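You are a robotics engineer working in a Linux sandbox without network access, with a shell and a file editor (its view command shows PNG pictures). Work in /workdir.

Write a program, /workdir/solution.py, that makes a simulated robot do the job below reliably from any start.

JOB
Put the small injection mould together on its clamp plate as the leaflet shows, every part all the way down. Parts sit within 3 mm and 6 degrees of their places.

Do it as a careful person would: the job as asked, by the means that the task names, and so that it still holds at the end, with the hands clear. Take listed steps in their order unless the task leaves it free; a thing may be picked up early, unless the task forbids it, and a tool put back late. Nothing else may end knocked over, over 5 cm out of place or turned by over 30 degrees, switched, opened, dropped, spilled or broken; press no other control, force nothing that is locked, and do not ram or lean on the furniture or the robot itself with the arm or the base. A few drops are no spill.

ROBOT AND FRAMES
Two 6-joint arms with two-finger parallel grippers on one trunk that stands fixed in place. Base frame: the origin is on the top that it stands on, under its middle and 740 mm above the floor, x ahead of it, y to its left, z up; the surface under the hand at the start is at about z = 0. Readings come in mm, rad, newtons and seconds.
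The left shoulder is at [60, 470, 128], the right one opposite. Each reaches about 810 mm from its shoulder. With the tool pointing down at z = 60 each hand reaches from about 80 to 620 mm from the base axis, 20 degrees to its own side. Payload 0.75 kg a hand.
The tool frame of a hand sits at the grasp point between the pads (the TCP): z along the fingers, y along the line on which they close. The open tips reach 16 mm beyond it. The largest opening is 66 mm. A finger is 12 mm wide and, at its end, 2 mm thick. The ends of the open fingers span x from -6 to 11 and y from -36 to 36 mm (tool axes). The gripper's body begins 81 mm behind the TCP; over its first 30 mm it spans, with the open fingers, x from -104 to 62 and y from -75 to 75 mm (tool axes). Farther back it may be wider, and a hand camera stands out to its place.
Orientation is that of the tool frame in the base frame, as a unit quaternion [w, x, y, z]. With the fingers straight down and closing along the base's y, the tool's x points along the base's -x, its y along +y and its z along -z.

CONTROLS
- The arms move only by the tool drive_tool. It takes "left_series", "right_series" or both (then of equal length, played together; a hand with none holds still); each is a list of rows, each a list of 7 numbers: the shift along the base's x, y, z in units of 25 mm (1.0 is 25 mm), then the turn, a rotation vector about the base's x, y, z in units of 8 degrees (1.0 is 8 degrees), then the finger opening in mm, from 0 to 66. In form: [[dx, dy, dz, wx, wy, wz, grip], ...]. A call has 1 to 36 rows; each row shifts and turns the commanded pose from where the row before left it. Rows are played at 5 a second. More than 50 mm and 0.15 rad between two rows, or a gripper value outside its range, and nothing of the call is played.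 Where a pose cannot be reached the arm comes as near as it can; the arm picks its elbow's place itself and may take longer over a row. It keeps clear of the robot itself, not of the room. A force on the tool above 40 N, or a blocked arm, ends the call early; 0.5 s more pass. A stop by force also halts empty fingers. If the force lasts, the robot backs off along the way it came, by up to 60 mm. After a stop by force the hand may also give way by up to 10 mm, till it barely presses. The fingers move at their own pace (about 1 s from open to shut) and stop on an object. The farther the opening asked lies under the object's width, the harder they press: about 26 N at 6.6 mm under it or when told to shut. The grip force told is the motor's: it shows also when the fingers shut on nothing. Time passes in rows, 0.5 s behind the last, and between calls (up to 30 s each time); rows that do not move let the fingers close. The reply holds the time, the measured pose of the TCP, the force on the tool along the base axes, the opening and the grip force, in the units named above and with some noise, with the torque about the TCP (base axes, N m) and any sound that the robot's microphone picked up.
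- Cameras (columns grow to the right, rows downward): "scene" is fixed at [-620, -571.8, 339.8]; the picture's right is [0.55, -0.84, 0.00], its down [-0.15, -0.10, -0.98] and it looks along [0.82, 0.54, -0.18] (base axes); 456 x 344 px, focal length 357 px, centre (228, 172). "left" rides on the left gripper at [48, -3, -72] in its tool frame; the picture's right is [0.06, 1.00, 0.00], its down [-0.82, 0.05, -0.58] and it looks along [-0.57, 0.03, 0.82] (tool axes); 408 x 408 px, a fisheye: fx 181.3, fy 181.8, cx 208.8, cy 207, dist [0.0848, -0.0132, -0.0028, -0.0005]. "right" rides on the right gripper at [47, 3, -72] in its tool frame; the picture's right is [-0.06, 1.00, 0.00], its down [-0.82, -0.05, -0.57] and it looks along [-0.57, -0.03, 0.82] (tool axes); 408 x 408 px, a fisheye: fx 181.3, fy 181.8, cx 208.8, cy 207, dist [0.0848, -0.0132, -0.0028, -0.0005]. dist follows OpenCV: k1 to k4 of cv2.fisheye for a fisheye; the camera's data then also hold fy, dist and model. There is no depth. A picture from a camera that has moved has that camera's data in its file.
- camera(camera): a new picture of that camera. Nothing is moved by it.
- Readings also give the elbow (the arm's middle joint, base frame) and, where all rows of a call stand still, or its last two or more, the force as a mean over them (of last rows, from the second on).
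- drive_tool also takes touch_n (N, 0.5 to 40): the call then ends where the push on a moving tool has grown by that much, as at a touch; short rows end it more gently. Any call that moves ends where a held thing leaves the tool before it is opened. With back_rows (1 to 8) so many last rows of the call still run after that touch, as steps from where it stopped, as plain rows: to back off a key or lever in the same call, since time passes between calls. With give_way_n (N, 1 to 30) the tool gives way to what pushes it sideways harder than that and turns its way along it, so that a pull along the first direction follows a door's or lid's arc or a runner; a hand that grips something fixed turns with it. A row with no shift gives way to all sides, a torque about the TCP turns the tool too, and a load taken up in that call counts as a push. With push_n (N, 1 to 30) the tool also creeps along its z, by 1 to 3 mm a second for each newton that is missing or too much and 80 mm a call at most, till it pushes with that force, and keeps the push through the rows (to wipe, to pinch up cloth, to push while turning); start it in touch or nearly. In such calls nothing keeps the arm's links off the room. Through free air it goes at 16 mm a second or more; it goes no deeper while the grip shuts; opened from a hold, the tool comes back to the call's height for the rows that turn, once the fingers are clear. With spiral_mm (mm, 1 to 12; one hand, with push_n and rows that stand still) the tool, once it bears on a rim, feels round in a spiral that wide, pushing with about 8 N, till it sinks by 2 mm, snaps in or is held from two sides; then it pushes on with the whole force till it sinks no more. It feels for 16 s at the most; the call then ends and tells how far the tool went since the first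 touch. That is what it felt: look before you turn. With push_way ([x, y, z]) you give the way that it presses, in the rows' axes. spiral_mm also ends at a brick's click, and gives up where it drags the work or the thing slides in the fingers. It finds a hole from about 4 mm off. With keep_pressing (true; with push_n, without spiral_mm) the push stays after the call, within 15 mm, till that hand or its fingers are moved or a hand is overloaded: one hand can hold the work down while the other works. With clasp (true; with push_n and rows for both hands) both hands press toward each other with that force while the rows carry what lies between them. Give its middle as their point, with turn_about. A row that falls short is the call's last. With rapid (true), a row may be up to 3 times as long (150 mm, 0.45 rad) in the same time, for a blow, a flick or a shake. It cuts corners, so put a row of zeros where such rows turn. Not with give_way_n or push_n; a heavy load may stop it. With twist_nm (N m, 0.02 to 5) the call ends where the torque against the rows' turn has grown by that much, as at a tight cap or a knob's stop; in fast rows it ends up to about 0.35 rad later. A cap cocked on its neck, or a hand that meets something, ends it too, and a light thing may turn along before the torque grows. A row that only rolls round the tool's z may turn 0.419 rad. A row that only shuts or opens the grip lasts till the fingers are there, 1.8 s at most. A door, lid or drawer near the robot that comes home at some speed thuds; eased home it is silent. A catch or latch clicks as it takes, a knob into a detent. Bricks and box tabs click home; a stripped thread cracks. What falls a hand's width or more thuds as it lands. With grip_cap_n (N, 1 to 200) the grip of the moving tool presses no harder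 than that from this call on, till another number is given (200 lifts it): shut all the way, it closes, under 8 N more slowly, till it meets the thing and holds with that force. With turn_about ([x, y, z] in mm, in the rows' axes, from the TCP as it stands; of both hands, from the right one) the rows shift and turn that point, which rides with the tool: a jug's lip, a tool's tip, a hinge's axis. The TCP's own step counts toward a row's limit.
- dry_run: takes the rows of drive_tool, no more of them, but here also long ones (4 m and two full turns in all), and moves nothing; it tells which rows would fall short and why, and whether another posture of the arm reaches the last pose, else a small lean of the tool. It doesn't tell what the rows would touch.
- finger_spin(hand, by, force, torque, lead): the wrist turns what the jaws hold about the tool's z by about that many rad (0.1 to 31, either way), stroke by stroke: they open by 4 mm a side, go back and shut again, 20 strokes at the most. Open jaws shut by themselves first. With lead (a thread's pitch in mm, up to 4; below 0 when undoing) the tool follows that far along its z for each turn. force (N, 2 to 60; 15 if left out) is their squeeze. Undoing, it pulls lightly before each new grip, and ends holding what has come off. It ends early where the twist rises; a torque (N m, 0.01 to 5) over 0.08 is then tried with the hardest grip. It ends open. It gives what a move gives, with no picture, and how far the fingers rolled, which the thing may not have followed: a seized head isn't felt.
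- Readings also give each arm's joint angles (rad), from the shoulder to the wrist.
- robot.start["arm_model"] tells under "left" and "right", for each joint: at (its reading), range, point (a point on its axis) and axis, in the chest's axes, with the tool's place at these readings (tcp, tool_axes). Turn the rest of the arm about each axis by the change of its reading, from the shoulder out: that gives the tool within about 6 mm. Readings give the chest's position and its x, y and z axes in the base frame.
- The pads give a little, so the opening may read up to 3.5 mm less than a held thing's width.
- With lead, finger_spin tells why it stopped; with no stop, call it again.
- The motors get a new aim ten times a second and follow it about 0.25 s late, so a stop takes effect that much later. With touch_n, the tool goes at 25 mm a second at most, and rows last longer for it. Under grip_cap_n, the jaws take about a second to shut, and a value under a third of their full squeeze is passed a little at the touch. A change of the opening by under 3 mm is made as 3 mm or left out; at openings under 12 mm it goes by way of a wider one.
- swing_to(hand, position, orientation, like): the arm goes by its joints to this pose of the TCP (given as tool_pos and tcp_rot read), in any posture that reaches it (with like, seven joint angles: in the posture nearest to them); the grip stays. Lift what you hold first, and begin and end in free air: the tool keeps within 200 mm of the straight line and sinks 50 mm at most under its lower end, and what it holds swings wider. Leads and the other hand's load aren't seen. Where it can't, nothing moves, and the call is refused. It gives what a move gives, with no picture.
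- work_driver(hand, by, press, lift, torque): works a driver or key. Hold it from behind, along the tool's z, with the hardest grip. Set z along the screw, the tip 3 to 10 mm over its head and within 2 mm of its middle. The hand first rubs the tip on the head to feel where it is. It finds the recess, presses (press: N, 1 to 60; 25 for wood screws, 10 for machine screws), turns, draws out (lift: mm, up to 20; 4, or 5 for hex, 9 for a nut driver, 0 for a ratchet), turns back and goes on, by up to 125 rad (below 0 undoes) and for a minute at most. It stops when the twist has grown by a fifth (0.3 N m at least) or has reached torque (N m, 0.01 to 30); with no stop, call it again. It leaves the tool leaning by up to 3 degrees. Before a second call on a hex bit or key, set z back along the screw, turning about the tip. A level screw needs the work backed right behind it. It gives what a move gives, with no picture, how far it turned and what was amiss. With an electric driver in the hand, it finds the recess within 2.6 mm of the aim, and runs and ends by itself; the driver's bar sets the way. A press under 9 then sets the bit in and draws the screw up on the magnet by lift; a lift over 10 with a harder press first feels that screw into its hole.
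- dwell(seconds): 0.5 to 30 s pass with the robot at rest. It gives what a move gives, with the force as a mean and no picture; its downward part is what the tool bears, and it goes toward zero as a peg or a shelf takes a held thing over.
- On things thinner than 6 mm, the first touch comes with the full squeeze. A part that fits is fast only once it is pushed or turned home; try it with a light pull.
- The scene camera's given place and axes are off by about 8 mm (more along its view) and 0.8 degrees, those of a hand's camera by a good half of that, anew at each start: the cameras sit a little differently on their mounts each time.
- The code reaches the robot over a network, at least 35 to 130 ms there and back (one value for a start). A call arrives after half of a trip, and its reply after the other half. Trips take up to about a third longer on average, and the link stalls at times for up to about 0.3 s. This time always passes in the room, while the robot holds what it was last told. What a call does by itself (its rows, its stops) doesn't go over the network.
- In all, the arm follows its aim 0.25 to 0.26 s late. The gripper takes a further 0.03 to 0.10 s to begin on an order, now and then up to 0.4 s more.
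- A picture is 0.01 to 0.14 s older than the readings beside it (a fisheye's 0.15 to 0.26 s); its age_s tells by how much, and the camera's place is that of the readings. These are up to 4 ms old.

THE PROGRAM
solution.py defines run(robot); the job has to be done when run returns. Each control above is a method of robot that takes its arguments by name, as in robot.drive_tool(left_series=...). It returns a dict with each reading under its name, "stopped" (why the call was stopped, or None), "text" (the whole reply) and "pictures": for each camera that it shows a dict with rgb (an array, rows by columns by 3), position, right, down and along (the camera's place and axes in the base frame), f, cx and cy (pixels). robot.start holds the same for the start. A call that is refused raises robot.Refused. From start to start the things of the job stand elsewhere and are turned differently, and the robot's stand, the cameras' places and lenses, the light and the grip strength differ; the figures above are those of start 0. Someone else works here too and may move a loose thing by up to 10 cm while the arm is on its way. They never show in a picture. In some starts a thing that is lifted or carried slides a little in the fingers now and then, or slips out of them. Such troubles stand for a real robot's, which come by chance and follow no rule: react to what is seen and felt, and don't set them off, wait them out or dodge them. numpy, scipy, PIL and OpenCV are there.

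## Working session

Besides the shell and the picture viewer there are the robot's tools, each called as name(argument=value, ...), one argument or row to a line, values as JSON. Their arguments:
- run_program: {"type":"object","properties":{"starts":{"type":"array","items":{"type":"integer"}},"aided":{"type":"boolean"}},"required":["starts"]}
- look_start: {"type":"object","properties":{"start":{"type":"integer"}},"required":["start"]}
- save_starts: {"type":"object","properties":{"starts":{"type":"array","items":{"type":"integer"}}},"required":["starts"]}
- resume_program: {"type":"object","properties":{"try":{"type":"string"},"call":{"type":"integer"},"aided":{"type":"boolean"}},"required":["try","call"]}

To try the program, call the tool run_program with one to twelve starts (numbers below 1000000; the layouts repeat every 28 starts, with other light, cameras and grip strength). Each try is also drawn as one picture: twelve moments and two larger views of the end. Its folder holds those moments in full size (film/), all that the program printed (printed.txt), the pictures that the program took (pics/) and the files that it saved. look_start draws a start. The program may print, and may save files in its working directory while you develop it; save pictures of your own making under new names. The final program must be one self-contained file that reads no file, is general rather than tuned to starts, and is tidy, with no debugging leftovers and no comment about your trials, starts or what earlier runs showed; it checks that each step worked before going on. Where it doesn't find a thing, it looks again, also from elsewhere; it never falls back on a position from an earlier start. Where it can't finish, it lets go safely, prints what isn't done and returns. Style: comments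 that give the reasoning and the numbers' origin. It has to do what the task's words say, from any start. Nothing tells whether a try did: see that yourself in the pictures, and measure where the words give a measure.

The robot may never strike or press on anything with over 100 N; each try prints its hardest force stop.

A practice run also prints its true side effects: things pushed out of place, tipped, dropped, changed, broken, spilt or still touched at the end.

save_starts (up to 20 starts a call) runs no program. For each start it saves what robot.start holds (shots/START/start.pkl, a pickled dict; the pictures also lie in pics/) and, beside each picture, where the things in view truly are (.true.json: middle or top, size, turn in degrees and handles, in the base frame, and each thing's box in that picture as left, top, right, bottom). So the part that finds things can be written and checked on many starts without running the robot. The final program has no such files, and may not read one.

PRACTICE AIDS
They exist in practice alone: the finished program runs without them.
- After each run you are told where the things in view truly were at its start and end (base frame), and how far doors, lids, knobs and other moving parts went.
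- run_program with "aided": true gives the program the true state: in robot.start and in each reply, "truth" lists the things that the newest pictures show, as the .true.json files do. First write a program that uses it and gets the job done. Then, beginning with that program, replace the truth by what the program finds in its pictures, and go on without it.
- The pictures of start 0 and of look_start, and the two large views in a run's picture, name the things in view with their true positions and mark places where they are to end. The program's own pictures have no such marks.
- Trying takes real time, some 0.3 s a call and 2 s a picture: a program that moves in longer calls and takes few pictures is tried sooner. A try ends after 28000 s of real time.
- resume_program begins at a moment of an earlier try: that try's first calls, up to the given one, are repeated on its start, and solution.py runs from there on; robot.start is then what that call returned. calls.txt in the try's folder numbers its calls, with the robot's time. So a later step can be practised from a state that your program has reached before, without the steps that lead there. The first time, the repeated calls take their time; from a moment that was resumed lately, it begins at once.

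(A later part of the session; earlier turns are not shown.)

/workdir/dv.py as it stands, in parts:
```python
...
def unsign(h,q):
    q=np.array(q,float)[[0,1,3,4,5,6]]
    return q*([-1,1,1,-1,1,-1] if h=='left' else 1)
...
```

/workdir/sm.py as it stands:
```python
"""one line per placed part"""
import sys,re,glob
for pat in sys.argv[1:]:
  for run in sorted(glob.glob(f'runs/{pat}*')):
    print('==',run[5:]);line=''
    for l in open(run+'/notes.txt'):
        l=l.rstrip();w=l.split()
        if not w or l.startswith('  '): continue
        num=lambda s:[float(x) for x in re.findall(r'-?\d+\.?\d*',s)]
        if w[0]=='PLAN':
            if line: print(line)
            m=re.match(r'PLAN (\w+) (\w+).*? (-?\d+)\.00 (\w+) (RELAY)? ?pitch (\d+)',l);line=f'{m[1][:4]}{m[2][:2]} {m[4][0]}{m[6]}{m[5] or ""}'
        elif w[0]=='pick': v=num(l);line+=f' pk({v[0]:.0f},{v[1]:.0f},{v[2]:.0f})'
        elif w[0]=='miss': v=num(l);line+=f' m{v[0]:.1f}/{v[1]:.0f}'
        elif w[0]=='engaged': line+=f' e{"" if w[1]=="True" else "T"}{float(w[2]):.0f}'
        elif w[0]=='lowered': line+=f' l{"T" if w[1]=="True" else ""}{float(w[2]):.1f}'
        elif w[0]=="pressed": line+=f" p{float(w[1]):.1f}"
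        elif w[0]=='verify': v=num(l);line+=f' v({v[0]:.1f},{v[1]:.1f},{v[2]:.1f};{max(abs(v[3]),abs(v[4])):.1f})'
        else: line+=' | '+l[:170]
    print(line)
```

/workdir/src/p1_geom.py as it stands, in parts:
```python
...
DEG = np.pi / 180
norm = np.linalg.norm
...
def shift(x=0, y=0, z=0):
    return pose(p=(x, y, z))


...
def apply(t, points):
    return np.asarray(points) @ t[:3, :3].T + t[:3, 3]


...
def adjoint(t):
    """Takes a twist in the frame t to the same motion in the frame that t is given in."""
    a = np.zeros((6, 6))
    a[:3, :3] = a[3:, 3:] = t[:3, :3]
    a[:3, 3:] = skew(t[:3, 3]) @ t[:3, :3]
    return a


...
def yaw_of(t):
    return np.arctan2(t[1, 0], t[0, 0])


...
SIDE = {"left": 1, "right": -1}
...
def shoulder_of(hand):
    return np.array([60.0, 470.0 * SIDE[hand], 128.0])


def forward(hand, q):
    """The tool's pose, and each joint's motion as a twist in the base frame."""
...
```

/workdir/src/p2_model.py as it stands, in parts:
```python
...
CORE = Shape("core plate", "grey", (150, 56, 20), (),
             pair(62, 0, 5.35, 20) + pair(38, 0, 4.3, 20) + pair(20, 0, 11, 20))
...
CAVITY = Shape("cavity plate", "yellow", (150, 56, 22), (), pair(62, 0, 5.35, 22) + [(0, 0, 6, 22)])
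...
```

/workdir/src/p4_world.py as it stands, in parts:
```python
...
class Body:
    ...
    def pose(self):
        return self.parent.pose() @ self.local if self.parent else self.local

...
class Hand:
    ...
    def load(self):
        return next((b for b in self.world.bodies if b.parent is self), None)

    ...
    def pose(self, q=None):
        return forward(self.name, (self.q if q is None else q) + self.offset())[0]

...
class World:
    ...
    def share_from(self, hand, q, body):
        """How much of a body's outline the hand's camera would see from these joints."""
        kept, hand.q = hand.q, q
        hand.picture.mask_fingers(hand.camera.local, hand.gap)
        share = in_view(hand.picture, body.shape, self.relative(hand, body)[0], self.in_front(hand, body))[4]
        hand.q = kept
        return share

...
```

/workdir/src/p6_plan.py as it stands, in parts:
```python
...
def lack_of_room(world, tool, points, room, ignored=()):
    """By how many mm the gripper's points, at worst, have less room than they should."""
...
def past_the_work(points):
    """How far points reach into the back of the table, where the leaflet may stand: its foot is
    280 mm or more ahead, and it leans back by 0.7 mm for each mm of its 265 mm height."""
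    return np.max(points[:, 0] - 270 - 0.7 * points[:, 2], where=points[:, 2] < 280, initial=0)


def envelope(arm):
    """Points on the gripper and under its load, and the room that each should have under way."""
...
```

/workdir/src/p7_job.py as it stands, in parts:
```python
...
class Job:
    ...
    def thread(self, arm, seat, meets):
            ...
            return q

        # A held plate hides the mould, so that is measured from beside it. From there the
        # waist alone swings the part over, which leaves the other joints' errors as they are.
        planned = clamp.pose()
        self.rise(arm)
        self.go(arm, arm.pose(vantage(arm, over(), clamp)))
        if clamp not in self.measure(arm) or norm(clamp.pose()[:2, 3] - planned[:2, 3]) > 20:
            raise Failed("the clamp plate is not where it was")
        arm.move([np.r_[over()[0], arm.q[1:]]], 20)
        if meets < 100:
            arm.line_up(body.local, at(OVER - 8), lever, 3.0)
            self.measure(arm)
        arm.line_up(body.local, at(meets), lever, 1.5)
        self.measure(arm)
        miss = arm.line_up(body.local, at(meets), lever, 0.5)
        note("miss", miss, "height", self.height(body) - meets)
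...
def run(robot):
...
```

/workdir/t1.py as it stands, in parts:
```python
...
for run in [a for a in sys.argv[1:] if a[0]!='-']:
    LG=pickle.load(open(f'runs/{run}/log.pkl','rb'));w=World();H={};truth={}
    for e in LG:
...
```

```bash
cd /workdir && python3 sm.py 015 | sed 's/the clamp plate is not where it was/CLAMP?/'; for s in 12 18 29; do grep -B4 -m1 "FAILED the clamp" runs/015_start$s/notes.txt | cut -c1-160; done
```

```text
== 015_start12
ejecpi r0 pk(0,-0,1) m0.4/4 e-4 lT1.1 p-2.7 p1.0 v(0.2,-0.2,1.2;0.1)
retusp l0 pk(-2,-0,1) m0.5/7 e-4 lT-0.9 p-16.5 p-16.0 v(-0.1,0.1,2.5;0.1) v(-0.1,0.2,2.7;0.1) pk(-1,-0,1) p-15.7 p-15.5 v(-0.2,-0.5,-0.9;0.3)
retusp l8 pk(0,-1,0) m0.3/5 e-7 lT-1.3 p-16.1 p-16.3 v(-0.2,-0.1,2.2;0.0) v(-0.3,-0.2,2.6;0.1) pk(0,-1,-1) p-12.6 p-12.8 v(-0.3,-0.1,1.5;0.1)
spacbl r0 pk(2,-3,1) m0.6/7 e-2 e-2 lT1.3 p-7.1 p-7.8 v(0.4,-0.2,1.8;0.4)
spacbl r0 pk(1,-1,1) m0.2/4 e-4 lT-0.3 p-11.4 p-10.8 v(0.1,0.1,1.2;0.1)
corepl r0 pk(2,-0,1) | FAILED CLAMP?
corepl r0 pk(1,-0,1) | FAILED CLAMP?
corepl r0 pk(1,-3,1) | FAILED CLAMP?
corepl r0 pk(1,-0,0) | FAILED CLAMP?
corepl r0 pk(1,-1,1) | FAILED CLAMP?
corepl r0 pk(1,-1,1) | FAILED CLAMP?
corepl r0 pk(1,-1,1) | FAILED CLAMP?
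corepl r0 pk(1,-1,0) | FAILED CLAMP?
== 015_start18
ejecpi l0 pk(-3,-0,-0) m0.1/5 e-4 lT1.1 p-1.1 p0.6 v(-0.2,0.2,-0.3;0.4)
retusp r0 pk(-2,-1,1) m0.4/9 e-8 lT2.7 p-4.5 p-4.8 v(-0.4,0.0,2.0;0.2) v(-0.6,-0.0,2.5;0.2) pk(1,1,-3) p0.4 p-0.1 v(-0.6,0.4,3.6;1.2) pk(-1,1,-2) p-1.8 p-2.7 v(-0.8,0.3,1.3;0.3)
retusp r0 pk(-2,-1,0) m0.3/8 e-5 lT1.6 p-3.0 p-4.5 v(-0.6,0.3,-0.2;0.2)
spacbl l0 pk(-3,-1,1) m0.4/3 e-4 lT0.5 p0.2 p0.9 v(0.1,0.2,0.3;0.2)
spacbl l24RELAY pk(-2,-1,2)
spacbl l8 pk(-2,-0,1) m0.4/7 e-6 lT1.4 p1.1 p0.2 v(-0.5,-0.0,1.3;0.4)
corepl l0 pk(-1,-0,-0) m0.4/5 e-9 lT0.6 p0.4 p1.2 v(-0.1,0.3,1.8;0.2)
corein r0 pk(-1,3,1) m0.0/9 e-7 lT11.6 p5.6 p6.8 p7.2 p9.1 p9.1 p10.4 v(-0.3,-0.2,8.2;0.0) v(-0.3,-0.2,8.3;0.0) pk(-0,1,-0) p0.1 p6.1 p3.9 p8.9 p8.7 p1.6 v(0.0,-0.0,-0.3;0.0)
corein r8 pk(-0,1,1) m0.5/6 e-5 lT9.9 p6.8 p7.7 p-1.2 p-0.8 v(-0.2,-0.1,-0.5;0.1)
cavipl r0 pk(2,-2,1) | FAILED CLAMP?
cavipl r0 pk(1,1,0) | FAILED CLAMP?
cavipl r0 pk(3,-0,0) | FAILED CLAMP?
cavipl r0 pk(2,-1,0) | FAILED CLAMP?
cavipl r0 pk(1,-1,0) | FAILED CLAMP?
cavipl r0 pk(1,-1,1) | FAILED CLAMP?
cavipl r0 pk(1,1,0) | FAILED CLAMP?
cavipl r0 pk(1,1,0) | FAILED CLAMP?
== 015_start29
ejecpi r0 pk(1,-2,1) m0.5/5 e-5 lT0.7 p-2.0 p0.7 v(-0.0,0.2,0.7;0.3)
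retusp l0 pk(0,-1,-0) m0.2/6 e-5 lT-0.1 p-6.7 p-7.6 v(-0.1,0.1,1.4;0.1)
retusp l8 pk(-0,1,1) m0.5/11 e-7 lT-1.0 p-4.8 p-4.8 v(-0.2,-0.3,0.1;0.1)
spacbl r0 pk(3,-0,-0) m0.3/7 e-4 lT2.2 p1.0 p0.5 v(0.1,0.1,0.3;0.2)
spacbl r0 pk(2,-1,0) m0.1/5 e-3 e-3 lT-0.2 p-0.6 p-0.3 v(0.1,0.1,0.9;0.2)
corepl r0 pk(2,-1,1) m0.3/6 e-6 lT1.7 p1.4 p2.1 p-0.6 p1.9 v(0.4,0.5,2.7;0.1) v(0.4,0.3,2.5;0.1) pk(2,0,1) p0.2 p2.1 p-0.4 p2.0 v(0.3,0.7,2.8;0.1) v(0.3,0.6,2.8;0.2) pk(2,-0,1) p-0.5 p2.1 p-2.2 p1.9 v(0.1,-0.0,0.8;0.0)
corein l0 pk(2,-1,-0) m0.2/8 e-7 lT5.3 p-2.9 p-2.3 v(-0.1,0.2,-1.4;0.1)
corein l8 pk(0,-4,1) m0.8/8 e-6 lT5.5 p-3.6 p-3.6 v(-0.0,-0.1,-0.8;0.1)
cavipl l0 pk(-2,-1,1) | FAILED CLAMP?
cavipl l0 pk(-2,-0,1) | FAILED CLAMP?
cavipl l0 pk(-1,1,1) | FAILED CLAMP?
cavipl l0 pk(-2,0,0) | FAILED CLAMP?
cavipl l0 pk(-2,-0,1) | FAILED CLAMP?
cavipl l0 pk(-1,-0,0) | FAILED CLAMP?
cavipl l0 pk(-1,-0,1) | FAILED CLAMP?
cavipl l0 pk(-2,-1,-0) | FAILED CLAMP?
== 015_start3
ejecpi l0 pk(-0,-1,1) m0.4/6 e-5 lT0.6 p-7.6 p-7.6 v(-0.0,0.0,-0.3;0.2)
retusp r0 pk(-1,-0,1) m0.5/9 e-6 lT-0.2 p-15.9 p-16.3 v(-0.1,-0.2,2.6;0.1) v(-0.2,-0.3,2.9;0.1) pk(-1,-0,-0) p-13.9 p-14.4 v(-0.4,0.0,2.6;0.2) v(-0.5,-0.1,3.1;0.2) pk(0,1,-0) p-13.6 p-15.1 v(0.1,0.1,-2.1;0.1) v(-0.0,0.2,-1.8;0.1)
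retusp r0 pk(-3,1,2) m0.3/6 e-6 lT0.3 p-16.1 p-15.9 v(0.8,-0.5,-0.7;0.4)
spacbl l0 pk(-0,1,0) m0.4/7 e-5 lT4.2 p0.8 p1.2 v(0.1,0.2,0.4;0.1)
spacbl l8 pk(-2,0,0) m0.1/3 eT2 m0.2/7 eT2 m0.5/8 eT1 | FAILED the spacer block doesn't go on
spacbl l8 pk(-0,1,0) m0.5/4 e-8 lT0.7 p-4.3 p-4.6 v(-0.1,0.0,0.5;0.1)
corepl l0 pk(-3,-2,1) m0.2/3 e-4 lT0.1 p-0.4 p0.7 v(-0.1,0.0,0.9;0.2)
corein r8 pk(-0,0,-0) m0.4/5 e-5 lT9.3 p6.9 p7.8 p7.6 p7.9 p-0.8 p-0.5 v(-0.0,-0.1,0.6;0.0)
corein r8 pk(2,0,1) m0.3/5 e-4 lT4.5 p-2.2 p-2.7 v(-0.2,0.2,0.5;0.1)
cavipl r0 pk(1,-1,0) m0.2/3 e-4 lT0.8 p-3.6 p1.1 v(0.1,-0.2,1.0;0.2)
sprubu r0 pk(-2,-1,1) m0.5/7 e-3 e-3 lT8.7 p-0.9 p1.9 v(-0.0,0.1,-1.6;0.2)
locari r0 pk(1,2,0) m0.4/6 e-3 e-4 lT-0.4 p-2.2 p-0.1 v(-0.4,0.3,0.4;0.3)
  look 219 r copl:0.97/0.5
    held [ 5.69  0.05 21.1 ] [-0.41  0.1  -0.1 ] gap 55.80
  look 221 r copl:0.95/0.2
    held [ 5.67  0.05 21.1 ] [-0.38  0.18 -0.1 ] gap 55.80
FAILED the clamp plate is not where it was
  look 357 r capl:0.96/0.4 lori:0.85/1.2
    held [ 4.61  0.16 21.76] [-0.14  0.1   0.23] gap 55.80
  look 359 r capl:0.98/0.4
    held [ 4.6   0.12 21.66] [-0.13  0.15  0.26] gap 55.80
FAILED the clamp plate is not where it was
  look 329 l capl:0.98/0.3 pabl:0.91/1.0 lori:0.85/0.4 spbu:0.88/0.8
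    held [ 4.88  0.02 22.04] [-0.08  0.34 -0.04] gap 55.80
  look 331 l capl:0.98/0.4
    held [ 4.95  0.02 21.98] [-0.    0.34 -0.03] gap 55.80
FAILED the clamp plate is not where it was
```

```bash
cd /workdir && python3 ov.py 015_start12 221 015_start18 359 015_start29 331 -b 0,0,408,330 -s 1.5
```

```text
(no output)
```

View /workdir/v/a.png

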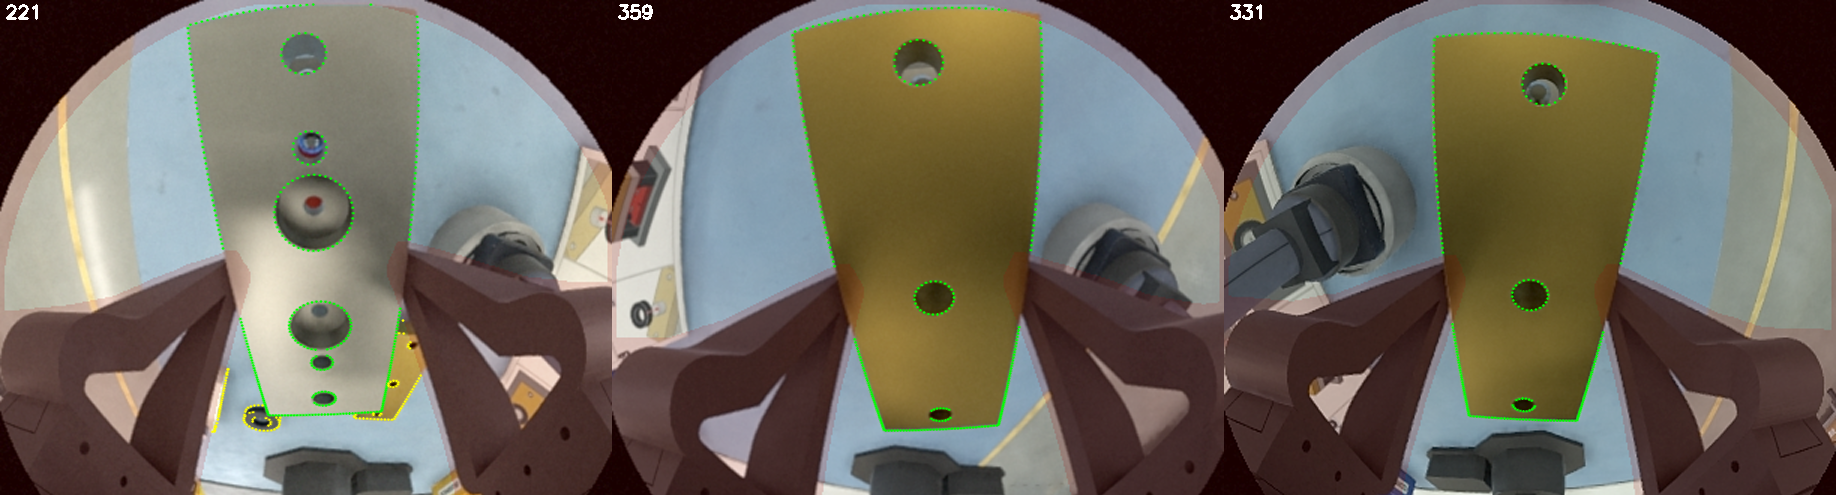

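```bash
cd /workdir && ls runs/015_start12; cat > rp.py <<'E'
"""replay(run, n): run the present code against the logged replies up to call n; returns the Job"""
import dv
from dv import *
class Stop(BaseException): pass
class Fake:
    class Refused(Exception): pass
    def __init__(s,LG,n): s.start=LG[0][1];s.C=[e for e in LG if e[0]=='call'];s.i=0;s.n=n
    def __getattr__(s,k):
        def f(**kw):
            if s.i>=s.n or s.i>=len(s.C): raise Stop
            e=s.C[s.i];s.i+=1
            if e[1]!=k: print('diverged at',s.i,k,e[1]);raise Stop
            return e[3]
        return f
JOB=[]
_i=Job.__init__
def _init(j,r): JOB.append(j);_i(j,r)
Job.__init__=_init
dv.note=lambda *a:None
def replay(run,n):
    global FK
    FK=Fake(pickle.load(open(f'runs/{run}/log.pkl','rb')),n)
    try: dv.run(FK)
    except Stop: pass
    return JOB[-1]
E
cat > t9.py <<'E'
from rp import *
import rp
ov=dv.vantage
def v(arm,q,body,slant=None):
    if slant is None and arm.load().shape in (CORE,CAVITY):
        points, room = envelope(arm);radius = norm((arm.pose(q)[:3, 3] - shoulder_of(arm.name))[:2])
        print(rp.FK.i,arm.load().shape.name)
        for aside in range(-200,201,25):
            there = q + np.eye(6)[0] * aside / radius;tool = arm.pose(there)
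            ray = apply(body.pose(), Z * body.shape.height / 2) - (tool @ arm.camera.local)[:3, 3]
            print('  ',aside,'x %.0f tan %.2f lack %.1f wall %.0f'%(tool[0,3],norm(ray[:2])/-ray[2],lack_of_room(arm.world, tool, points, room),past_the_work(apply(tool, points))),[round(arm.world.share_from(arm, there, b),2) for b in arm.world.bodies if (b is body or b.parent is body) and not b.shape.round])
    return ov(arm,q,body,slant)
dv.vantage=v
replay(sys.argv[1],int(sys.argv[2]))
E
time python3 t9.py 015_start12 221 | sed 's/np.float64//g' & python3 t9.py 015_start18 359 | sed 's/np.float64//g' | tail -18 > /tmp/o; wait; cat /tmp/o
```

```text
calls.txt
film
film.png
log.pkl
notes.txt
pics
printed.txt
solution.py
219 core plate
   -200 x 337 tan 1.22 lack 0.0 wall 19 [(0.66), (0.23), (0.72), (0.0)]
   -175 x 317 tan 1.09 lack 0.0 wall 0 [(0.63), (0.22), (0.72), (0.0)]
   -150 x 296 tan 0.96 lack 0.0 wall 0 [(0.53), (0.21), (0.72), (0.0)]
   -125 x 274 tan 0.82 lack 0.0 wall 0 [(0.28), (0.22), (0.68), (0.0)]
   -100 x 251 tan 0.69 lack 0.0 wall 0 [(0.22), (0.11), (0.37), (0.0)]
   -75 x 228 tan 0.56 lack 0.0 wall 0 [(0.18), (0.13), (0.36), (0.02)]
   -50 x 205 tan 0.44 lack 0.0 wall 0 [(0.21), (0.06), (0.24), (0.0)]
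   -25 x 181 tan 0.32 lack 0.0 wall 0 [(0.0), (0.0), (0.0), (0.0)]
   0 x 156 tan 0.24 lack 0.0 wall 0 [(0.0), (0.0), (0.0), (0.0)]
   25 x 132 tan 0.22 lack 0.0 wall 0 [(0.0), (0.0), (0.0), (0.0)]
   50 x 107 tan 0.28 lack 0.0 wall 0 [(0.15), (0.0), (0.05), (0.13)]
   75 x 82 tan 0.39 lack 5.6 wall 0 [(0.16), (0.22), (0.2), (0.28)]
   100 x 57 tan 0.51 lack 29.0 wall 0 [(0.17), (0.27), (0.19), (0.48)]
   125 x 32 tan 0.64 lack 33.0 wall 0 [(0.23), (0.47), (0.03), (0.63)]
   150 x 7 tan 0.77 lack 34.1 wall 0 [(0.52), (0.57), (0.03), (0.64)]
   175 x -17 tan 0.90 lack 33.2 wall 0 [(0.63), (0.37), (0.0), (0.68)]
   200 x -42 tan 1.04 lack 32.8 wall 0 [(0.66), (0.25), (0.0), (0.51)]
357 cavity plate
   -200 x 339 tan 1.31 lack 0.0 wall 11 [(0.6), (0.45), (0.11), (0.35), (0.0)]
   -175 x 318 tan 1.17 lack 0.0 wall 0 [(0.56), (0.45), (0.11), (0.36), (0.0)]
   -150 x 296 tan 1.03 lack 0.0 wall 0 [(0.31), (0.46), (0.1), (0.34), (0.0)]
   -125 x 274 tan 0.89 lack 0.0 wall 0 [(0.2), (0.46), (0.06), (0.14), (0.0)]
   -100 x 251 tan 0.76 lack 0.0 wall 0 [(0.15), (0.31), (0.0), (0.11), (0.08)]
   -75 x 228 tan 0.62 lack 0.0 wall 0 [(0.07), (0.23), (0.0), (0.09), (0.0)]
   -50 x 205 tan 0.49 lack 0.0 wall 0 [(0.0), (0.17), (0.0), (0.0), (0.0)]
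   -25 x 181 tan 0.37 lack 0.0 wall 0 [(0.0), (0.0), (0.0), (0.0), (0.0)]
   0 x 156 tan 0.27 lack 0.0 wall 0 [(0.0), (0.0), (0.0), (0.0), (0.0)]
   25 x 132 tan 0.23 lack 0.0 wall 0 [(0.0), (0.0), (0.0), (0.0), (0.0)]
   50 x 107 tan 0.26 lack 0.0 wall 0 [(0.0), (0.22), (0.0), (0.0), (0.0)]
   75 x 82 tan 0.36 lack 1.7 wall 0 [(0.0), (0.25), (0.0), (0.0), (0.0)]
   100 x 57 tan 0.48 lack 24.0 wall 0 [(0.02), (0.34), (0.0), (0.05), (0.0)]
   125 x 32 tan 0.61 lack 31.3 wall 0 [(0.09), (0.56), (0.1), (0.02), (0.22)]
   150 x 7 tan 0.75 lack 30.9 wall 0 [(0.32), (0.49), (0.28), (0.01), (0.24)]
   175 x -18 tan 0.88 lack 32.6 wall 0 [(0.53), (0.34), (0.26), (0.0), (0.24)]
   200 x -42 tan 1.02 lack 33.3 wall 0 [(0.61), (0.2), (0.2), (0.0), (0.24)]
real	0m53.069s
user	0m52.083s
sys	0m0.306s
```

```bash
cd /workdir && cat > t9.py <<'E'
from rp import *
import rp
ov=dv.vantage
def v(arm,q,body,slant=None):
    if slant is None and arm.load().shape in (CORE,CAVITY) and rp.FK.i>int(sys.argv[2])-5:
        points, room = envelope(arm);radius = norm((arm.pose(q)[:3, 3] - shoulder_of(arm.name))[:2])
        print(rp.FK.i,arm.load().shape.name)
        for roll in (-90,-60,-30,30,60,90):
          out=''
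          for aside in (-100,-60,-30,0,40):
            there = q + np.eye(6)[0] * aside / radius+np.eye(6)[5]*roll*DEG;tool = arm.pose(there)
            out+=f' |{aside} L{lack_of_room(arm.world, tool, points, room):.0f} '+','.join('%.0f'%(100*arm.world.share_from(arm, there, b)) for b in arm.world.bodies if (b is body or b.parent is body) and not b.shape.round)
          print(roll,out)
    return ov(arm,q,body,slant)
dv.vantage=v
replay(sys.argv[1],int(sys.argv[2]))
E
python3 t9.py 015_start12 221 & python3 t9.py 015_start18 359  > /tmp/o; wait; cat /tmp/o
```

```text
219 core plate
-90  |-100 L0 0,0,0,16 |-60 L0 17,0,0,5 |-30 L0 26,0,13,21 |0 L0 25,0,26,12 |40 L0 22,9,73,0
-60  |-100 L0 6,0,0,0 |-60 L0 13,0,13,0 |-30 L0 12,0,13,0 |0 L0 24,0,19,11 |40 L0 27,0,23,10
-30  |-100 L0 15,2,41,11 |-60 L0 14,5,37,0 |-30 L0 9,0,25,0 |0 L0 8,0,6,0 |40 L10 10,0,0,21
30  |-100 L0 27,41,20,42 |-60 L0 23,21,0,28 |-30 L0 14,3,0,19 |0 L0 4,0,0,0 |40 L0 14,8,32,0
60  |-100 L0 40,30,0,69 |-60 L0 27,23,0,73 |-30 L0 16,3,0,41 |0 L0 18,0,13,16 |40 L0 21,4,55,0
90  |-100 L0 20,10,0,44 |-60 L0 23,0,0,58 |-30 L0 31,0,18,26 |0 L0 26,0,24,15 |40 L0 17,0,37,0
357 cavity plate
-90  |-100 L0 0,5,0,0,0 |-60 L0 22,1,0,0,14 |-30 L0 18,22,0,0,12 |0 L0 21,26,0,7,1 |40 L0 24,32,0,0,0
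-60  |-100 L0 3,6,0,0,0 |-60 L0 9,5,0,0,0 |-30 L0 16,10,0,0,0 |0 L0 12,22,0,0,4 |40 L0 8,29,0,0,0
-30  |-100 L0 19,28,0,10,0 |-60 L0 9,17,0,0,0 |-30 L0 5,11,0,0,0 |0 L0 1,6,0,0,0 |40 L10 0,15,0,0,0
30  |-100 L0 4,47,13,0,6 |-60 L0 0,27,0,0,0 |-30 L0 20,9,0,0,0 |0 L0 1,5,0,0,0 |40 L0 0,21,0,0,0
60  |-100 L0 29,56,0,0,18 |-60 L0 14,41,0,0,0 |-30 L0 26,19,0,0,0 |0 L0 12,22,0,0,4 |40 L0 13,28,0,18,0
90  |-100 L0 24,25,0,0,16 |-60 L0 20,30,0,0,0 |-30 L0 22,38,0,0,0 |0 L0 20,26,0,13,0 |40 L0 23,21,0,26,0
```

```bash
cd /workdir && tail -42 runs/015_start3/notes.txt | grep -v "held" | cut -c1-120 | head -34; grep -n "ODD" runs/015_start3/notes.txt | tail -2 | cut -c1-400
```

```text
  look 381 r clpl:0.97/0.7 capl:0.98/1.1
verify [ 0.13 -0.21  0.96  0.23  0.25 -0.06]
PLAN sprue bush 0.00 right  pitch 0.00 at [  37.42 -285.64] clamp [134.5  -3.3]
  look 383 r pabl:0.87/0.6 lori:0.87/1.3 spbu:0.87/0.6
  look 385 r pabl:0.99/0.5 lori:0.95/0.7 spbu:0.59/1.8
pick off [-1.71 -0.82  1.03 -0.13  0.47  0.05]
  look 392 r spbu:0.92/2.5 pabl:0.86/1.4 lori:0.89/3.4
  look 394 r spbu:0.89/0.6 clpl:0.98/0.6 capl:0.98/0.9
  look 397 r spbu:0.85/0.3 clpl:0.97/0.4 capl:0.98/0.7
miss 0.47 height 7.35
engaged True -3.13
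engaged True -3.30
lowered True 8.67
pressed -0.88
  look 408 r spbu:0.51/4.1 clpl:0.88/1.6 capl:0.96/3.4
pressed 1.85
  look 413 r clpl:0.98/0.8 copl:0.98/1.4 capl:0.95/1.0 spbu:0.51/1.6
verify [-0.01  0.13 -1.58 -0.19  0.01 -0.  ]
PLAN locating ring 0.00 right  pitch 0.00 at [ 153.98 -312.58] clamp [134.57  -3.15]
  look 415 r pabl:0.77/0.6 lori:0.87/1.0
  look 417 r lori:0.90/1.0
pick off [ 1.01  2.06  0.32  0.47 -0.18 -0.06]
  look 423 r lori:0.90/0.9 pabl:0.88/1.8
  look 425 r lori:0.85/0.4 clpl:0.95/1.0 copl?:0.00/2.4 capl:0.93/4.4 spbu?:0.43/0.9
  look 429 r lori:0.72/2.6 clpl:0.93/1.3 capl:0.98/2.6
miss 0.40 height 6.50
engaged True -3.43
engaged True -3.50
lowered True -0.40
pressed -2.21
  look 439 r lori:0.83/4.3 clpl:0.98/1.1 copl:0.96/0.9 capl:0.97/1.5 spbu?:0.47/1.6
pressed -0.15
  look 444 r clpl:0.95/1.0 capl:0.86/1.9 lori:0.93/2.0 spbu?:0.47/1.2
verify [-0.38  0.32  0.37 -0.35 -0.12  0.  ]
```

```bash
cd /workdir && python3 ob.py bush 015_start3 385 397 408 413 425 444
```

```text
(no output)
```

View /workdir/v/a.png

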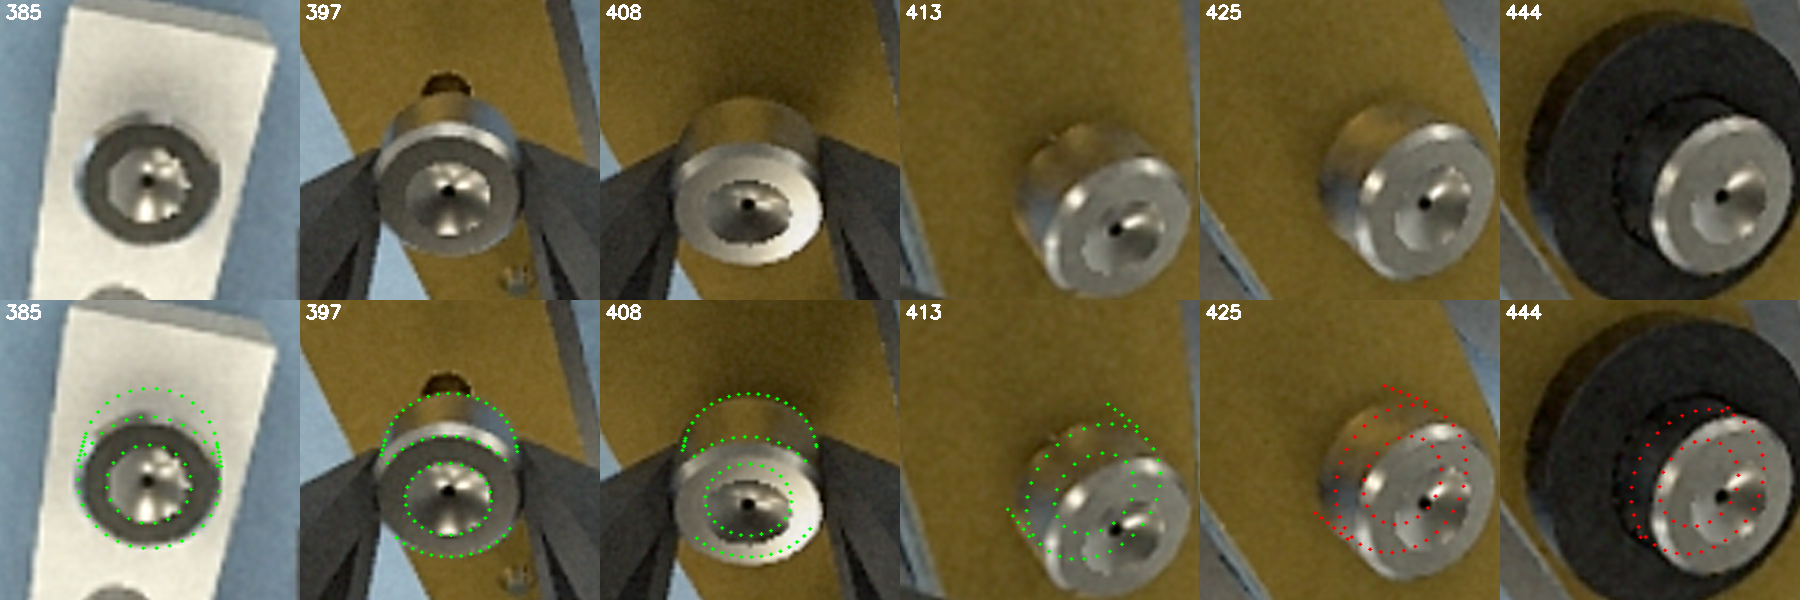

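```bash
cd /workdir && cat > an16.py <<'E'
from dv import *
for run in sorted(glob.glob('runs/01[45]*')):
    LG=pickle.load(open(run+'/log.pkl','rb'));D={h:[] for h in SIDE}
    for e in LG:
        if e[0]=='call': r=e[3]
        if e[0]=='move':
            _,h,t,q,aim,lag,args=e
            if h+'_force' not in r or 'position' in str(r.get('x')): continue
            T,tw=forward(h,q);J=adjoint(shift(*-T[:3,3]))@tw
            tau=J[:3].T@np.array(r[h+'_force'])/1000+J[3:].T@np.array(r[h+'_ft_torque'])
            D[h].append((q-aim,tau))
    for h in SIDE:
        d=np.array(D[h])
        if len(d)<20: continue
        out=[]
        for j in range(6):
            k=np.polyfit(d[:,1,j],d[:,0,j],1);out.append('%6.1f (r%.2f)'%(1/k[0],np.corrcoef(d[:,1,j],d[:,0,j])[0,1]))
        print(run[5:],h[0],len(d),*out)
E
python3 an16.py; python3 - <<'E'
import pickle
LG=pickle.load(open('/workdir/runs/015_start3/log.pkl','rb'))
for e in LG:
    if e[0]=='call' and 403<=e[4]<=408:
        r=e[3];print(e[4],e[1],{k:v for k,v in e[2].items() if 'series' not in k and k in('push_n','touch_n')},r.get('right_tool_pos'),r.get('right_joint angles'),r.get('right_force'),r.get('right_ft_torque'),r['time_s'] if 'time_s' in r else '',r['stopped'])
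E
```

```text
014_start2 l 162  314.5 (r0.16)  129.2 (r0.45)  272.8 (r0.66)  271.5 (r0.17) -797.6 (r-0.21)   18.5 (r0.20)
014_start2 r 61  160.4 (r0.27)  117.8 (r0.56)  212.5 (r0.85) -6161.6 (r-0.01) -809.6 (r-0.24)   14.5 (r0.18)
014_start6 l 66  223.1 (r0.24)  116.0 (r0.59)  287.1 (r0.59) -2855.9 (r-0.02) -3562.0 (r-0.03)   23.1 (r0.16)
014_start6 r 123  169.5 (r0.28)  168.9 (r0.45)  297.1 (r0.51)  396.0 (r0.14) -879.2 (r-0.16)   41.3 (r0.11)
015_start12 l 50  114.8 (r0.47)  100.2 (r0.64)  223.0 (r0.69)  198.7 (r0.21) -1047.2 (r-0.13)   40.2 (r0.17)
015_start12 r 143  230.9 (r0.25)  134.5 (r0.48)  207.4 (r0.79)  327.3 (r0.21) -1880.6 (r-0.08)   16.4 (r0.32)
015_start18 l 69  182.0 (r0.21)  145.2 (r0.53)  272.1 (r0.78) 2160.9 (r0.02) -686.9 (r-0.24)   23.5 (r0.13)
015_start18 r 162  254.4 (r0.16)  163.0 (r0.42)  240.1 (r0.73)  492.2 (r0.09) -798.6 (r-0.19)   43.6 (r0.08)
015_start29 l 139  259.7 (r0.16)  176.2 (r0.33)  234.5 (r0.65)  609.4 (r0.08) -1736.7 (r-0.06)   20.7 (r0.24)
015_start29 r 77  187.8 (r0.26)  124.2 (r0.53)  225.8 (r0.79)  450.5 (r0.16) -1124.5 (r-0.15)   21.3 (r0.15)
015_start3 l 85  148.8 (r0.24)  115.3 (r0.54)  316.5 (r0.68) 1471.6 (r0.03) -721.0 (r-0.27)   22.5 (r0.11)
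015_start3 r 118  331.5 (r0.14)  132.8 (r0.41)  239.6 (r0.68)  396.9 (r0.11) -943.3 (r-0.18)  -43.3 (r-0.08)
403 drive_tool {'touch_n': 10} [141.2, -2.7, 141.6] [1.433, 0.407, 0.0, 1.297, -0.082, 1.424, -0.108] [-0.6, -1.1, 2.7] [-0.07, 0.01, -0.01] 713.0 None
404 drive_tool {'touch_n': 10} [141.2, -3.0, 133.3] [1.433, 0.408, 0.0, 1.321, -0.082, 1.395, -0.106] [-0.5, -3.3, -7.7] [0.3, -0.1, 0.02] 714.9 stopped in row 6 (right hand): the force on the tool changed by as much as was asked; the commanded pose now lies on the row's line, as far along as the tool got
405 swing_to {} [141.2, -3.2, 133.5] [1.433, 0.408, 0.0, 1.319, -0.082, 1.396, -0.108] [0.6, -1.1, -4.9] [-0.07, 0.03, -0.01] 715.6 None
406 drive_tool {'push_n': 24} [140.9, 1.8, 124.0] [1.433, 0.387, 0.0, 1.388, -0.082, 1.288, -0.098] [-0.8, 0.9, 21.9] [-0.21, 0.15, -0.07] 718.2 None
407 swing_to {} [141.0, 1.8, 123.8] [1.433, 0.387, 0.0, 1.388, -0.082, 1.288, -0.098] [-0.5, 1.6, 1.9] [0.01, 0.05, -0.02] 719.0 None
408 camera {} None None None None  None
```

```bash
cd /workdir && python3 - <<'E'
from dv import *
LG=pickle.load(open('runs/015_start3/log.pkl','rb'));last=None
for e in LG:
    if e[0]=='call' and e[1]=='camera':
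        t=[t for t in e[3].get('truth',[]) if 'clamp' in t['name']]
        if t: tr=(t[0]['centre'][:2],t[0]['yaw'])
    if e[0]=='state':
        T=e[6][0][1]
        if T is not None and tr!=last: print(e[1],e[2],tr,T[:2,3],round(yaw_of(T)/DEG,1),e[7][:6]/DEG);last=tr
    if e[0]=='note' and e[1].startswith(('PLAN','FAIL')): print('    ',e[1][:50])
E
```

```text
6 left ([135.0, -5.0], -78.0) [123.2   -7.09] 99.7 [ 0.18 -0.51 -0.26 -2.26  1.09 -0.1 ]
     PLAN ejector pin plate 0.00 left  pitch 0.00 at [1
     PLAN return spring 38.00 right  pitch 0.00 at [  5
     PLAN return spring -38.00 right  pitch 0.00 at [  
     PLAN spacer block 62.00 left  pitch 0.00 at [ 36.5
178 left ([135.0, -6.0], -78.0) [134.31  -2.9 ] 102.3 [ 1.27 -0.85  0.11 -1.99  1.39 -1.33]
     PLAN spacer block -62.00 left  pitch 8.00 at [  1.
     FAILED the spacer block doesn't go on
     PLAN spacer block -62.00 left  pitch 8.00 at [121.
249 left ([135.0, -7.0], -78.0) [134.17  -3.21] 102.3 [ 1.13 -0.89  0.17 -1.91  1.31 -1.64]
     PLAN core plate 0.00 left  pitch 0.00 at [263.39 1
     PLAN core insert 20.00 right  pitch 8.00 at [ 104.
314 right ([135.0, -4.0], -78.0) [134.47  -3.22] 102.3 [-1.2  -0.2  -0.06  4.92 -0.82 -0.4 ]
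     PLAN core insert -20.00 right  pitch 8.00 at [ 157
     PLAN cavity plate 0.00 right  pitch 0.00 at [ 263.
     PLAN sprue bush 0.00 right  pitch 0.00 at [  37.42
     PLAN locating ring 0.00 right  pitch 0.00 at [ 153
429 right ([124.0, -2.0], -73.0) [123.05  -1.25] 107.2 [-1.21 -0.23 -0.01  4.89 -0.85 -0.48]
```

```bash
cd /workdir && cat > calls.py <<'E'
from dv import *
LG=pickle.load(open(f'runs/{sys.argv[1]}/log.pkl','rb'));a,b=map(int,sys.argv[2:4]);n=0
for e in LG:
    if e[0]=='call':
        n=e[4]
        if a<=n<=b and e[1]!='camera':
            r=e[3];kw=e[2];h='left' if 'left_series' in kw or kw.get('hand')=='left' else 'right';q=unsign(h,r[h+'_joint angles'])
            print(n,e[1][:5],{k:v for k,v in kw.items() if k in('push_n','touch_n')},r[h+'_tool_pos'],'pitch %.0f'%((q[1]+q[2]+q[4]-np.pi)*1e3),r[h+'_force'],r[h+'_finger_gap'],r[h+'_grip_force'],'STOP' if r['stopped'] else '')
        if a<=n<=b and e[1]=='camera':
            print(n,'cam',[(t['name'][:9],t['centre'],t.get('tilt')) for t in e[3].get('truth',[]) if len(sys.argv)>4 and sys.argv[4] in t['name']])
    if e[0]=='note' and a<=n<=b and not e[1].startswith('  look'): print('      ',e[1][:100])
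E
grep -n -A14 "lowered True 11.6" runs/015_start18/notes.txt | grep look | head -3 | cut -c1-100; python3 calls.py 015_start18 272 316 insert
```

```text
272 swing {} [146.4, 26.6, 106.6] pitch -39 [2.4, 2.3, 3.1] 11.5 32.8 
       pressed 5.60
273 cam [('core inse', [168.0, -139.0, 12.0], 0), ('core inse', [150.0, 19.0, 91.0], 0)]
           held [ 4.85 -0.11 28.8 ] [-0.02 -1.1  -0.01] gap 11.50
       pressed 6.81
274 drive {} [145.9, 25.3, 106.5] pitch -34 [2.0, 2.9, -1.7] 11.5 33.6 
275 drive {'push_n': 30} [145.8, 26.1, 107.1] pitch -91 [0.0, -7.8, 33.0] 11.5 33.2 
276 swing {} [145.9, 26.1, 107.3] pitch -93 [2.4, 2.7, 3.2] 11.2 32.9 
       pressed 7.17
277 cam [('core inse', [168.0, -139.0, 12.0], 0), ('core inse', [149.0, 19.0, 91.0], 1)]
           held [ 6.07 -0.31 26.79] [ 0.47  0.89 -0.01] gap 11.20
       pressed 9.05
278 drive {} [145.9, 24.1, 107.4] pitch -84 [1.2, -0.1, -2.1] 11.2 33.6 
279 drive {'push_n': 30} [146.0, 25.9, 107.4] pitch -140 [-0.4, -10.8, 32.2] 11.2 33.4 
280 swing {} [146.1, 25.5, 107.6] pitch -138 [0.6, -3.3, -2.0] 11.2 32.0 
       pressed 9.05
281 cam [('core inse', [168.0, -139.0, 12.0], 0), ('core inse', [149.0, 19.0, 91.0], 1)]
           held [ 7.38 -0.49 25.37] [ 0.76  3.07 -0.02] gap 11.20
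       pressed 10.45
282 drive {} [146.4, 24.6, 109.4] pitch -134 [0.5, 2.4, -0.2] 11.2 33.5 
283 drive {} [146.1, 24.7, 109.4] pitch -134 [0.5, 3.9, 0.1] 25.1 0.0 
284 drive {} [145.8, 23.7, 153.6] pitch -135 [-0.7, 0.0, -4.1] 25.1 0.2 
285 drive {} [145.6, 23.8, 153.8] pitch -135 [0.0, 0.3, -3.4] 65.7 0.1 
286 drive {} [204.8, 9.1, 153.5] pitch -132 [0.5, 2.6, -1.6] 65.7 0.1 
287 cam [('core inse', [168.0, -139.0, 12.0], 0), ('core inse', [150.0, 18.0, 91.0], 3)]
       verify [-0.32 -0.18  8.23 -0.03  0.01  0.  ]
288 drive {} [165.2, 19.9, 153.5] pitch -134 [0.7, 3.1, -1.2] 65.7 0.0 
289 cam [('core inse', [168.0, -139.0, 12.0], 0), ('core inse', [150.0, 18.0, 91.0], 3)]
       verify [-0.28 -0.17  8.3   0.02  0.04 -0.  ]
290 drive {} [144.9, 23.7, 165.5] pitch -9 [-1.1, -9.0, -2.2] 65.7 0.0 
291 cam [('core inse', [168.0, -139.0, 12.0], 0), ('core inse', [150.0, 18.0, 91.0], 3)]
292 drive {} [148.9, 22.0, 151.3] pitch -2 [1.5, 3.7, 1.8] 28.8 0.0 
293 cam [('core inse', [168.0, -139.0, 12.0], 0), ('core inse', [150.0, 18.0, 91.0], 3)]
294 drive {} [149.6, 23.3, 117.3] pitch -25 [0.8, 2.6, 2.0] 28.8 0.0 
295 drive {} [146.9, 24.2, 115.7] pitch -26 [-0.7, -4.2, -1.0] 28.8 0.2 
296 drive {'touch_n': 10} [146.9, 23.8, 108.9] pitch -13 [-1.0, -7.7, -1.4] 28.8 0.0 
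       pick off [-0.42  0.8  -0.29  0.09 -0.1   0.31]
297 drive {} [147.2, 23.8, 108.9] pitch -13 [-0.9, -5.7, 0.4] 11.2 33.2 
298 drive {'push_n': 24} [147.3, 25.7, 99.9] pitch -43 [-2.4, -6.7, 25.5] 11.2 33.1 
299 swing {} [147.4, 25.6, 99.9] pitch -45 [-0.6, -3.6, -2.0] 11.2 33.4 
       pressed 0.06
300 cam [('core inse', [168.0, -139.0, 12.0], 0), ('core inse', [150.0, 19.0, 84.0], 1)]
           held [ 6.75  0.01 26.61] [0.01 3.01 0.  ] gap 11.20
       pressed 6.06
301 drive {} [147.8, 25.2, 101.2] pitch -43 [0.7, 0.7, -0.8] 11.2 33.2 
302 drive {'push_n': 30} [148.0, 25.8, 98.0] pitch -91 [-2.6, -11.4, 31.7] 11.2 32.6 
303 swing {} [147.7, 25.3, 98.2] pitch -90 [-0.1, -5.6, 0.4] 11.2 33.2 
       pressed 3.85
304 cam [('core inse', [168.0, -139.0, 12.0], 0), ('core inse', [151.0, 20.0, 82.0], 0)]
           held [ 6.95  0.01 25.84] [-0.02  3.62  0.  ] gap 11.20
       pressed 8.92
305 drive {} [146.7, 23.2, 99.9] pitch -76 [-1.4, 1.5, -0.8] 11.2 32.8 
306 drive {'push_n': 30} [146.5, 23.1, 98.2] pitch -121 [-4.4, -14.2, 33.6] 11.2 32.9 
307 swing {} [146.5, 22.8, 98.3] pitch -120 [-0.7, -4.2, -0.4] 11.2 33.6 
       pressed 8.74
308 cam [('core inse', [168.0, -139.0, 12.0], 0), ('core inse', [149.0, 17.0, 82.0], 0)]
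           held [ 7.22  0.11 25.52] [-0.26  4.32  0.01] gap 11.20
       pressed 1.63
309 drive {} [148.1, 22.1, 98.8] pitch -120 [-0.5, -2.2, -1.6] 25.1 0.1 
310 drive {} [148.3, 22.3, 151.3] pitch -121 [-0.4, 0.1, -3.3] 25.1 0.0 
311 drive {} [148.3, 22.8, 154.3] pitch -123 [-0.1, -1.9, -3.1] 65.7 0.0 
312 drive {} [228.9, 1.6, 153.9] pitch -126 [-0.3, 0.3, -0.8] 65.7 0.1 
313 cam [('core inse', [168.0, -139.0, 12.0], 0), ('core inse', [149.0, 17.0, 82.0], 0)]
       verify [ 0.   -0.02 -0.34  0.04  0.    0.  ]
       PLAN core insert -20.00 right  pitch 8.00 at [ 166.44 -141.19] clamp [157.28  -0.22]
314 drive {} [163.1, -138.1, 162.3] pitch -142 [1.9, 5.6, 1.1] 65.7 0.1 
315 cam [('core inse', [168.0, -139.0, 12.0], 0), ('core inse', [149.0, 17.0, 82.0], 0)]
316 drive {} [167.3, -138.4, 74.0] pitch -146 [-1.1, 0.6, 2.6] 28.8 0.0 
```

```bash
cd /workdir && awk '/PLAN spacer block -62/{c++} c==1' runs/015_start3/notes.txt | cut -c1-110 | head -24
```

```text
PLAN spacer block -62.00 left  pitch 8.00 at [  1.35 129.78] clamp [134.37  -2.92]
  look 185 l clpl:0.94/1.4 spbl:0.99/2.0 spbl:0.88/1.4
  look 187 l spbl:0.93/1.8
pick off [-2.02  0.33  0.13  0.23  0.23 -0.16]
  look 193 l spbl:0.96/0.5 clpl:0.93/0.9 spbl:0.88/0.7
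    held [ 9.13 -0.01 41.65] [0.05 0.06 0.19] gap 56.00
  look 195 l spbl:0.93/0.4 clpl:0.93/1.4 ejpl:0.92/3.9 spbl?:0.43/2.1 resp:0.95/0.5
    held [ 9.21 -0.02 41.58] [0.04 0.09 0.13] gap 56.00
  look 199 l spbl:0.97/0.2 clpl:0.99/1.2 ejpl:0.90/3.4 resp:0.87/0.7 resp:0.88/1.9
    held [ 9.22 -0.03 41.55] [0.05 0.08 0.11] gap 56.00
miss 0.10 height 2.75
engaged False 1.86
  look 205 l spbl:0.94/0.2 clpl:0.93/1.7 ejpl:0.97/2.7 resp:0.91/0.6
    held [ 9.23 -0.06 41.54] [0.08 0.04 0.07] gap 56.00
  look 208 l spbl:0.95/0.2 clpl:0.82/1.5 ejpl:0.94/2.7 resp:0.89/0.6 resp?:0.49/0.7
    held [ 9.18 -0.07 41.57] [ 0.1  -0.02  0.09] gap 56.00
miss 0.20 height 6.78
engaged False 2.11
  look 213 l spbl:0.95/0.2 clpl:0.88/1.4 ejpl:0.92/2.7 resp:0.90/0.5
    held [ 9.23 -0.06 41.54] [0.1  0.05 0.1 ] gap 56.00
  look 216 l spbl:0.95/0.2 clpl:0.94/1.5 ejpl:0.94/2.7 resp:0.78/0.4 resp?:0.49/0.9
    held [ 9.2  -0.06 41.59] [0.1  0.02 0.08] gap 56.00
miss 0.47 height 7.78
engaged False 1.17
```

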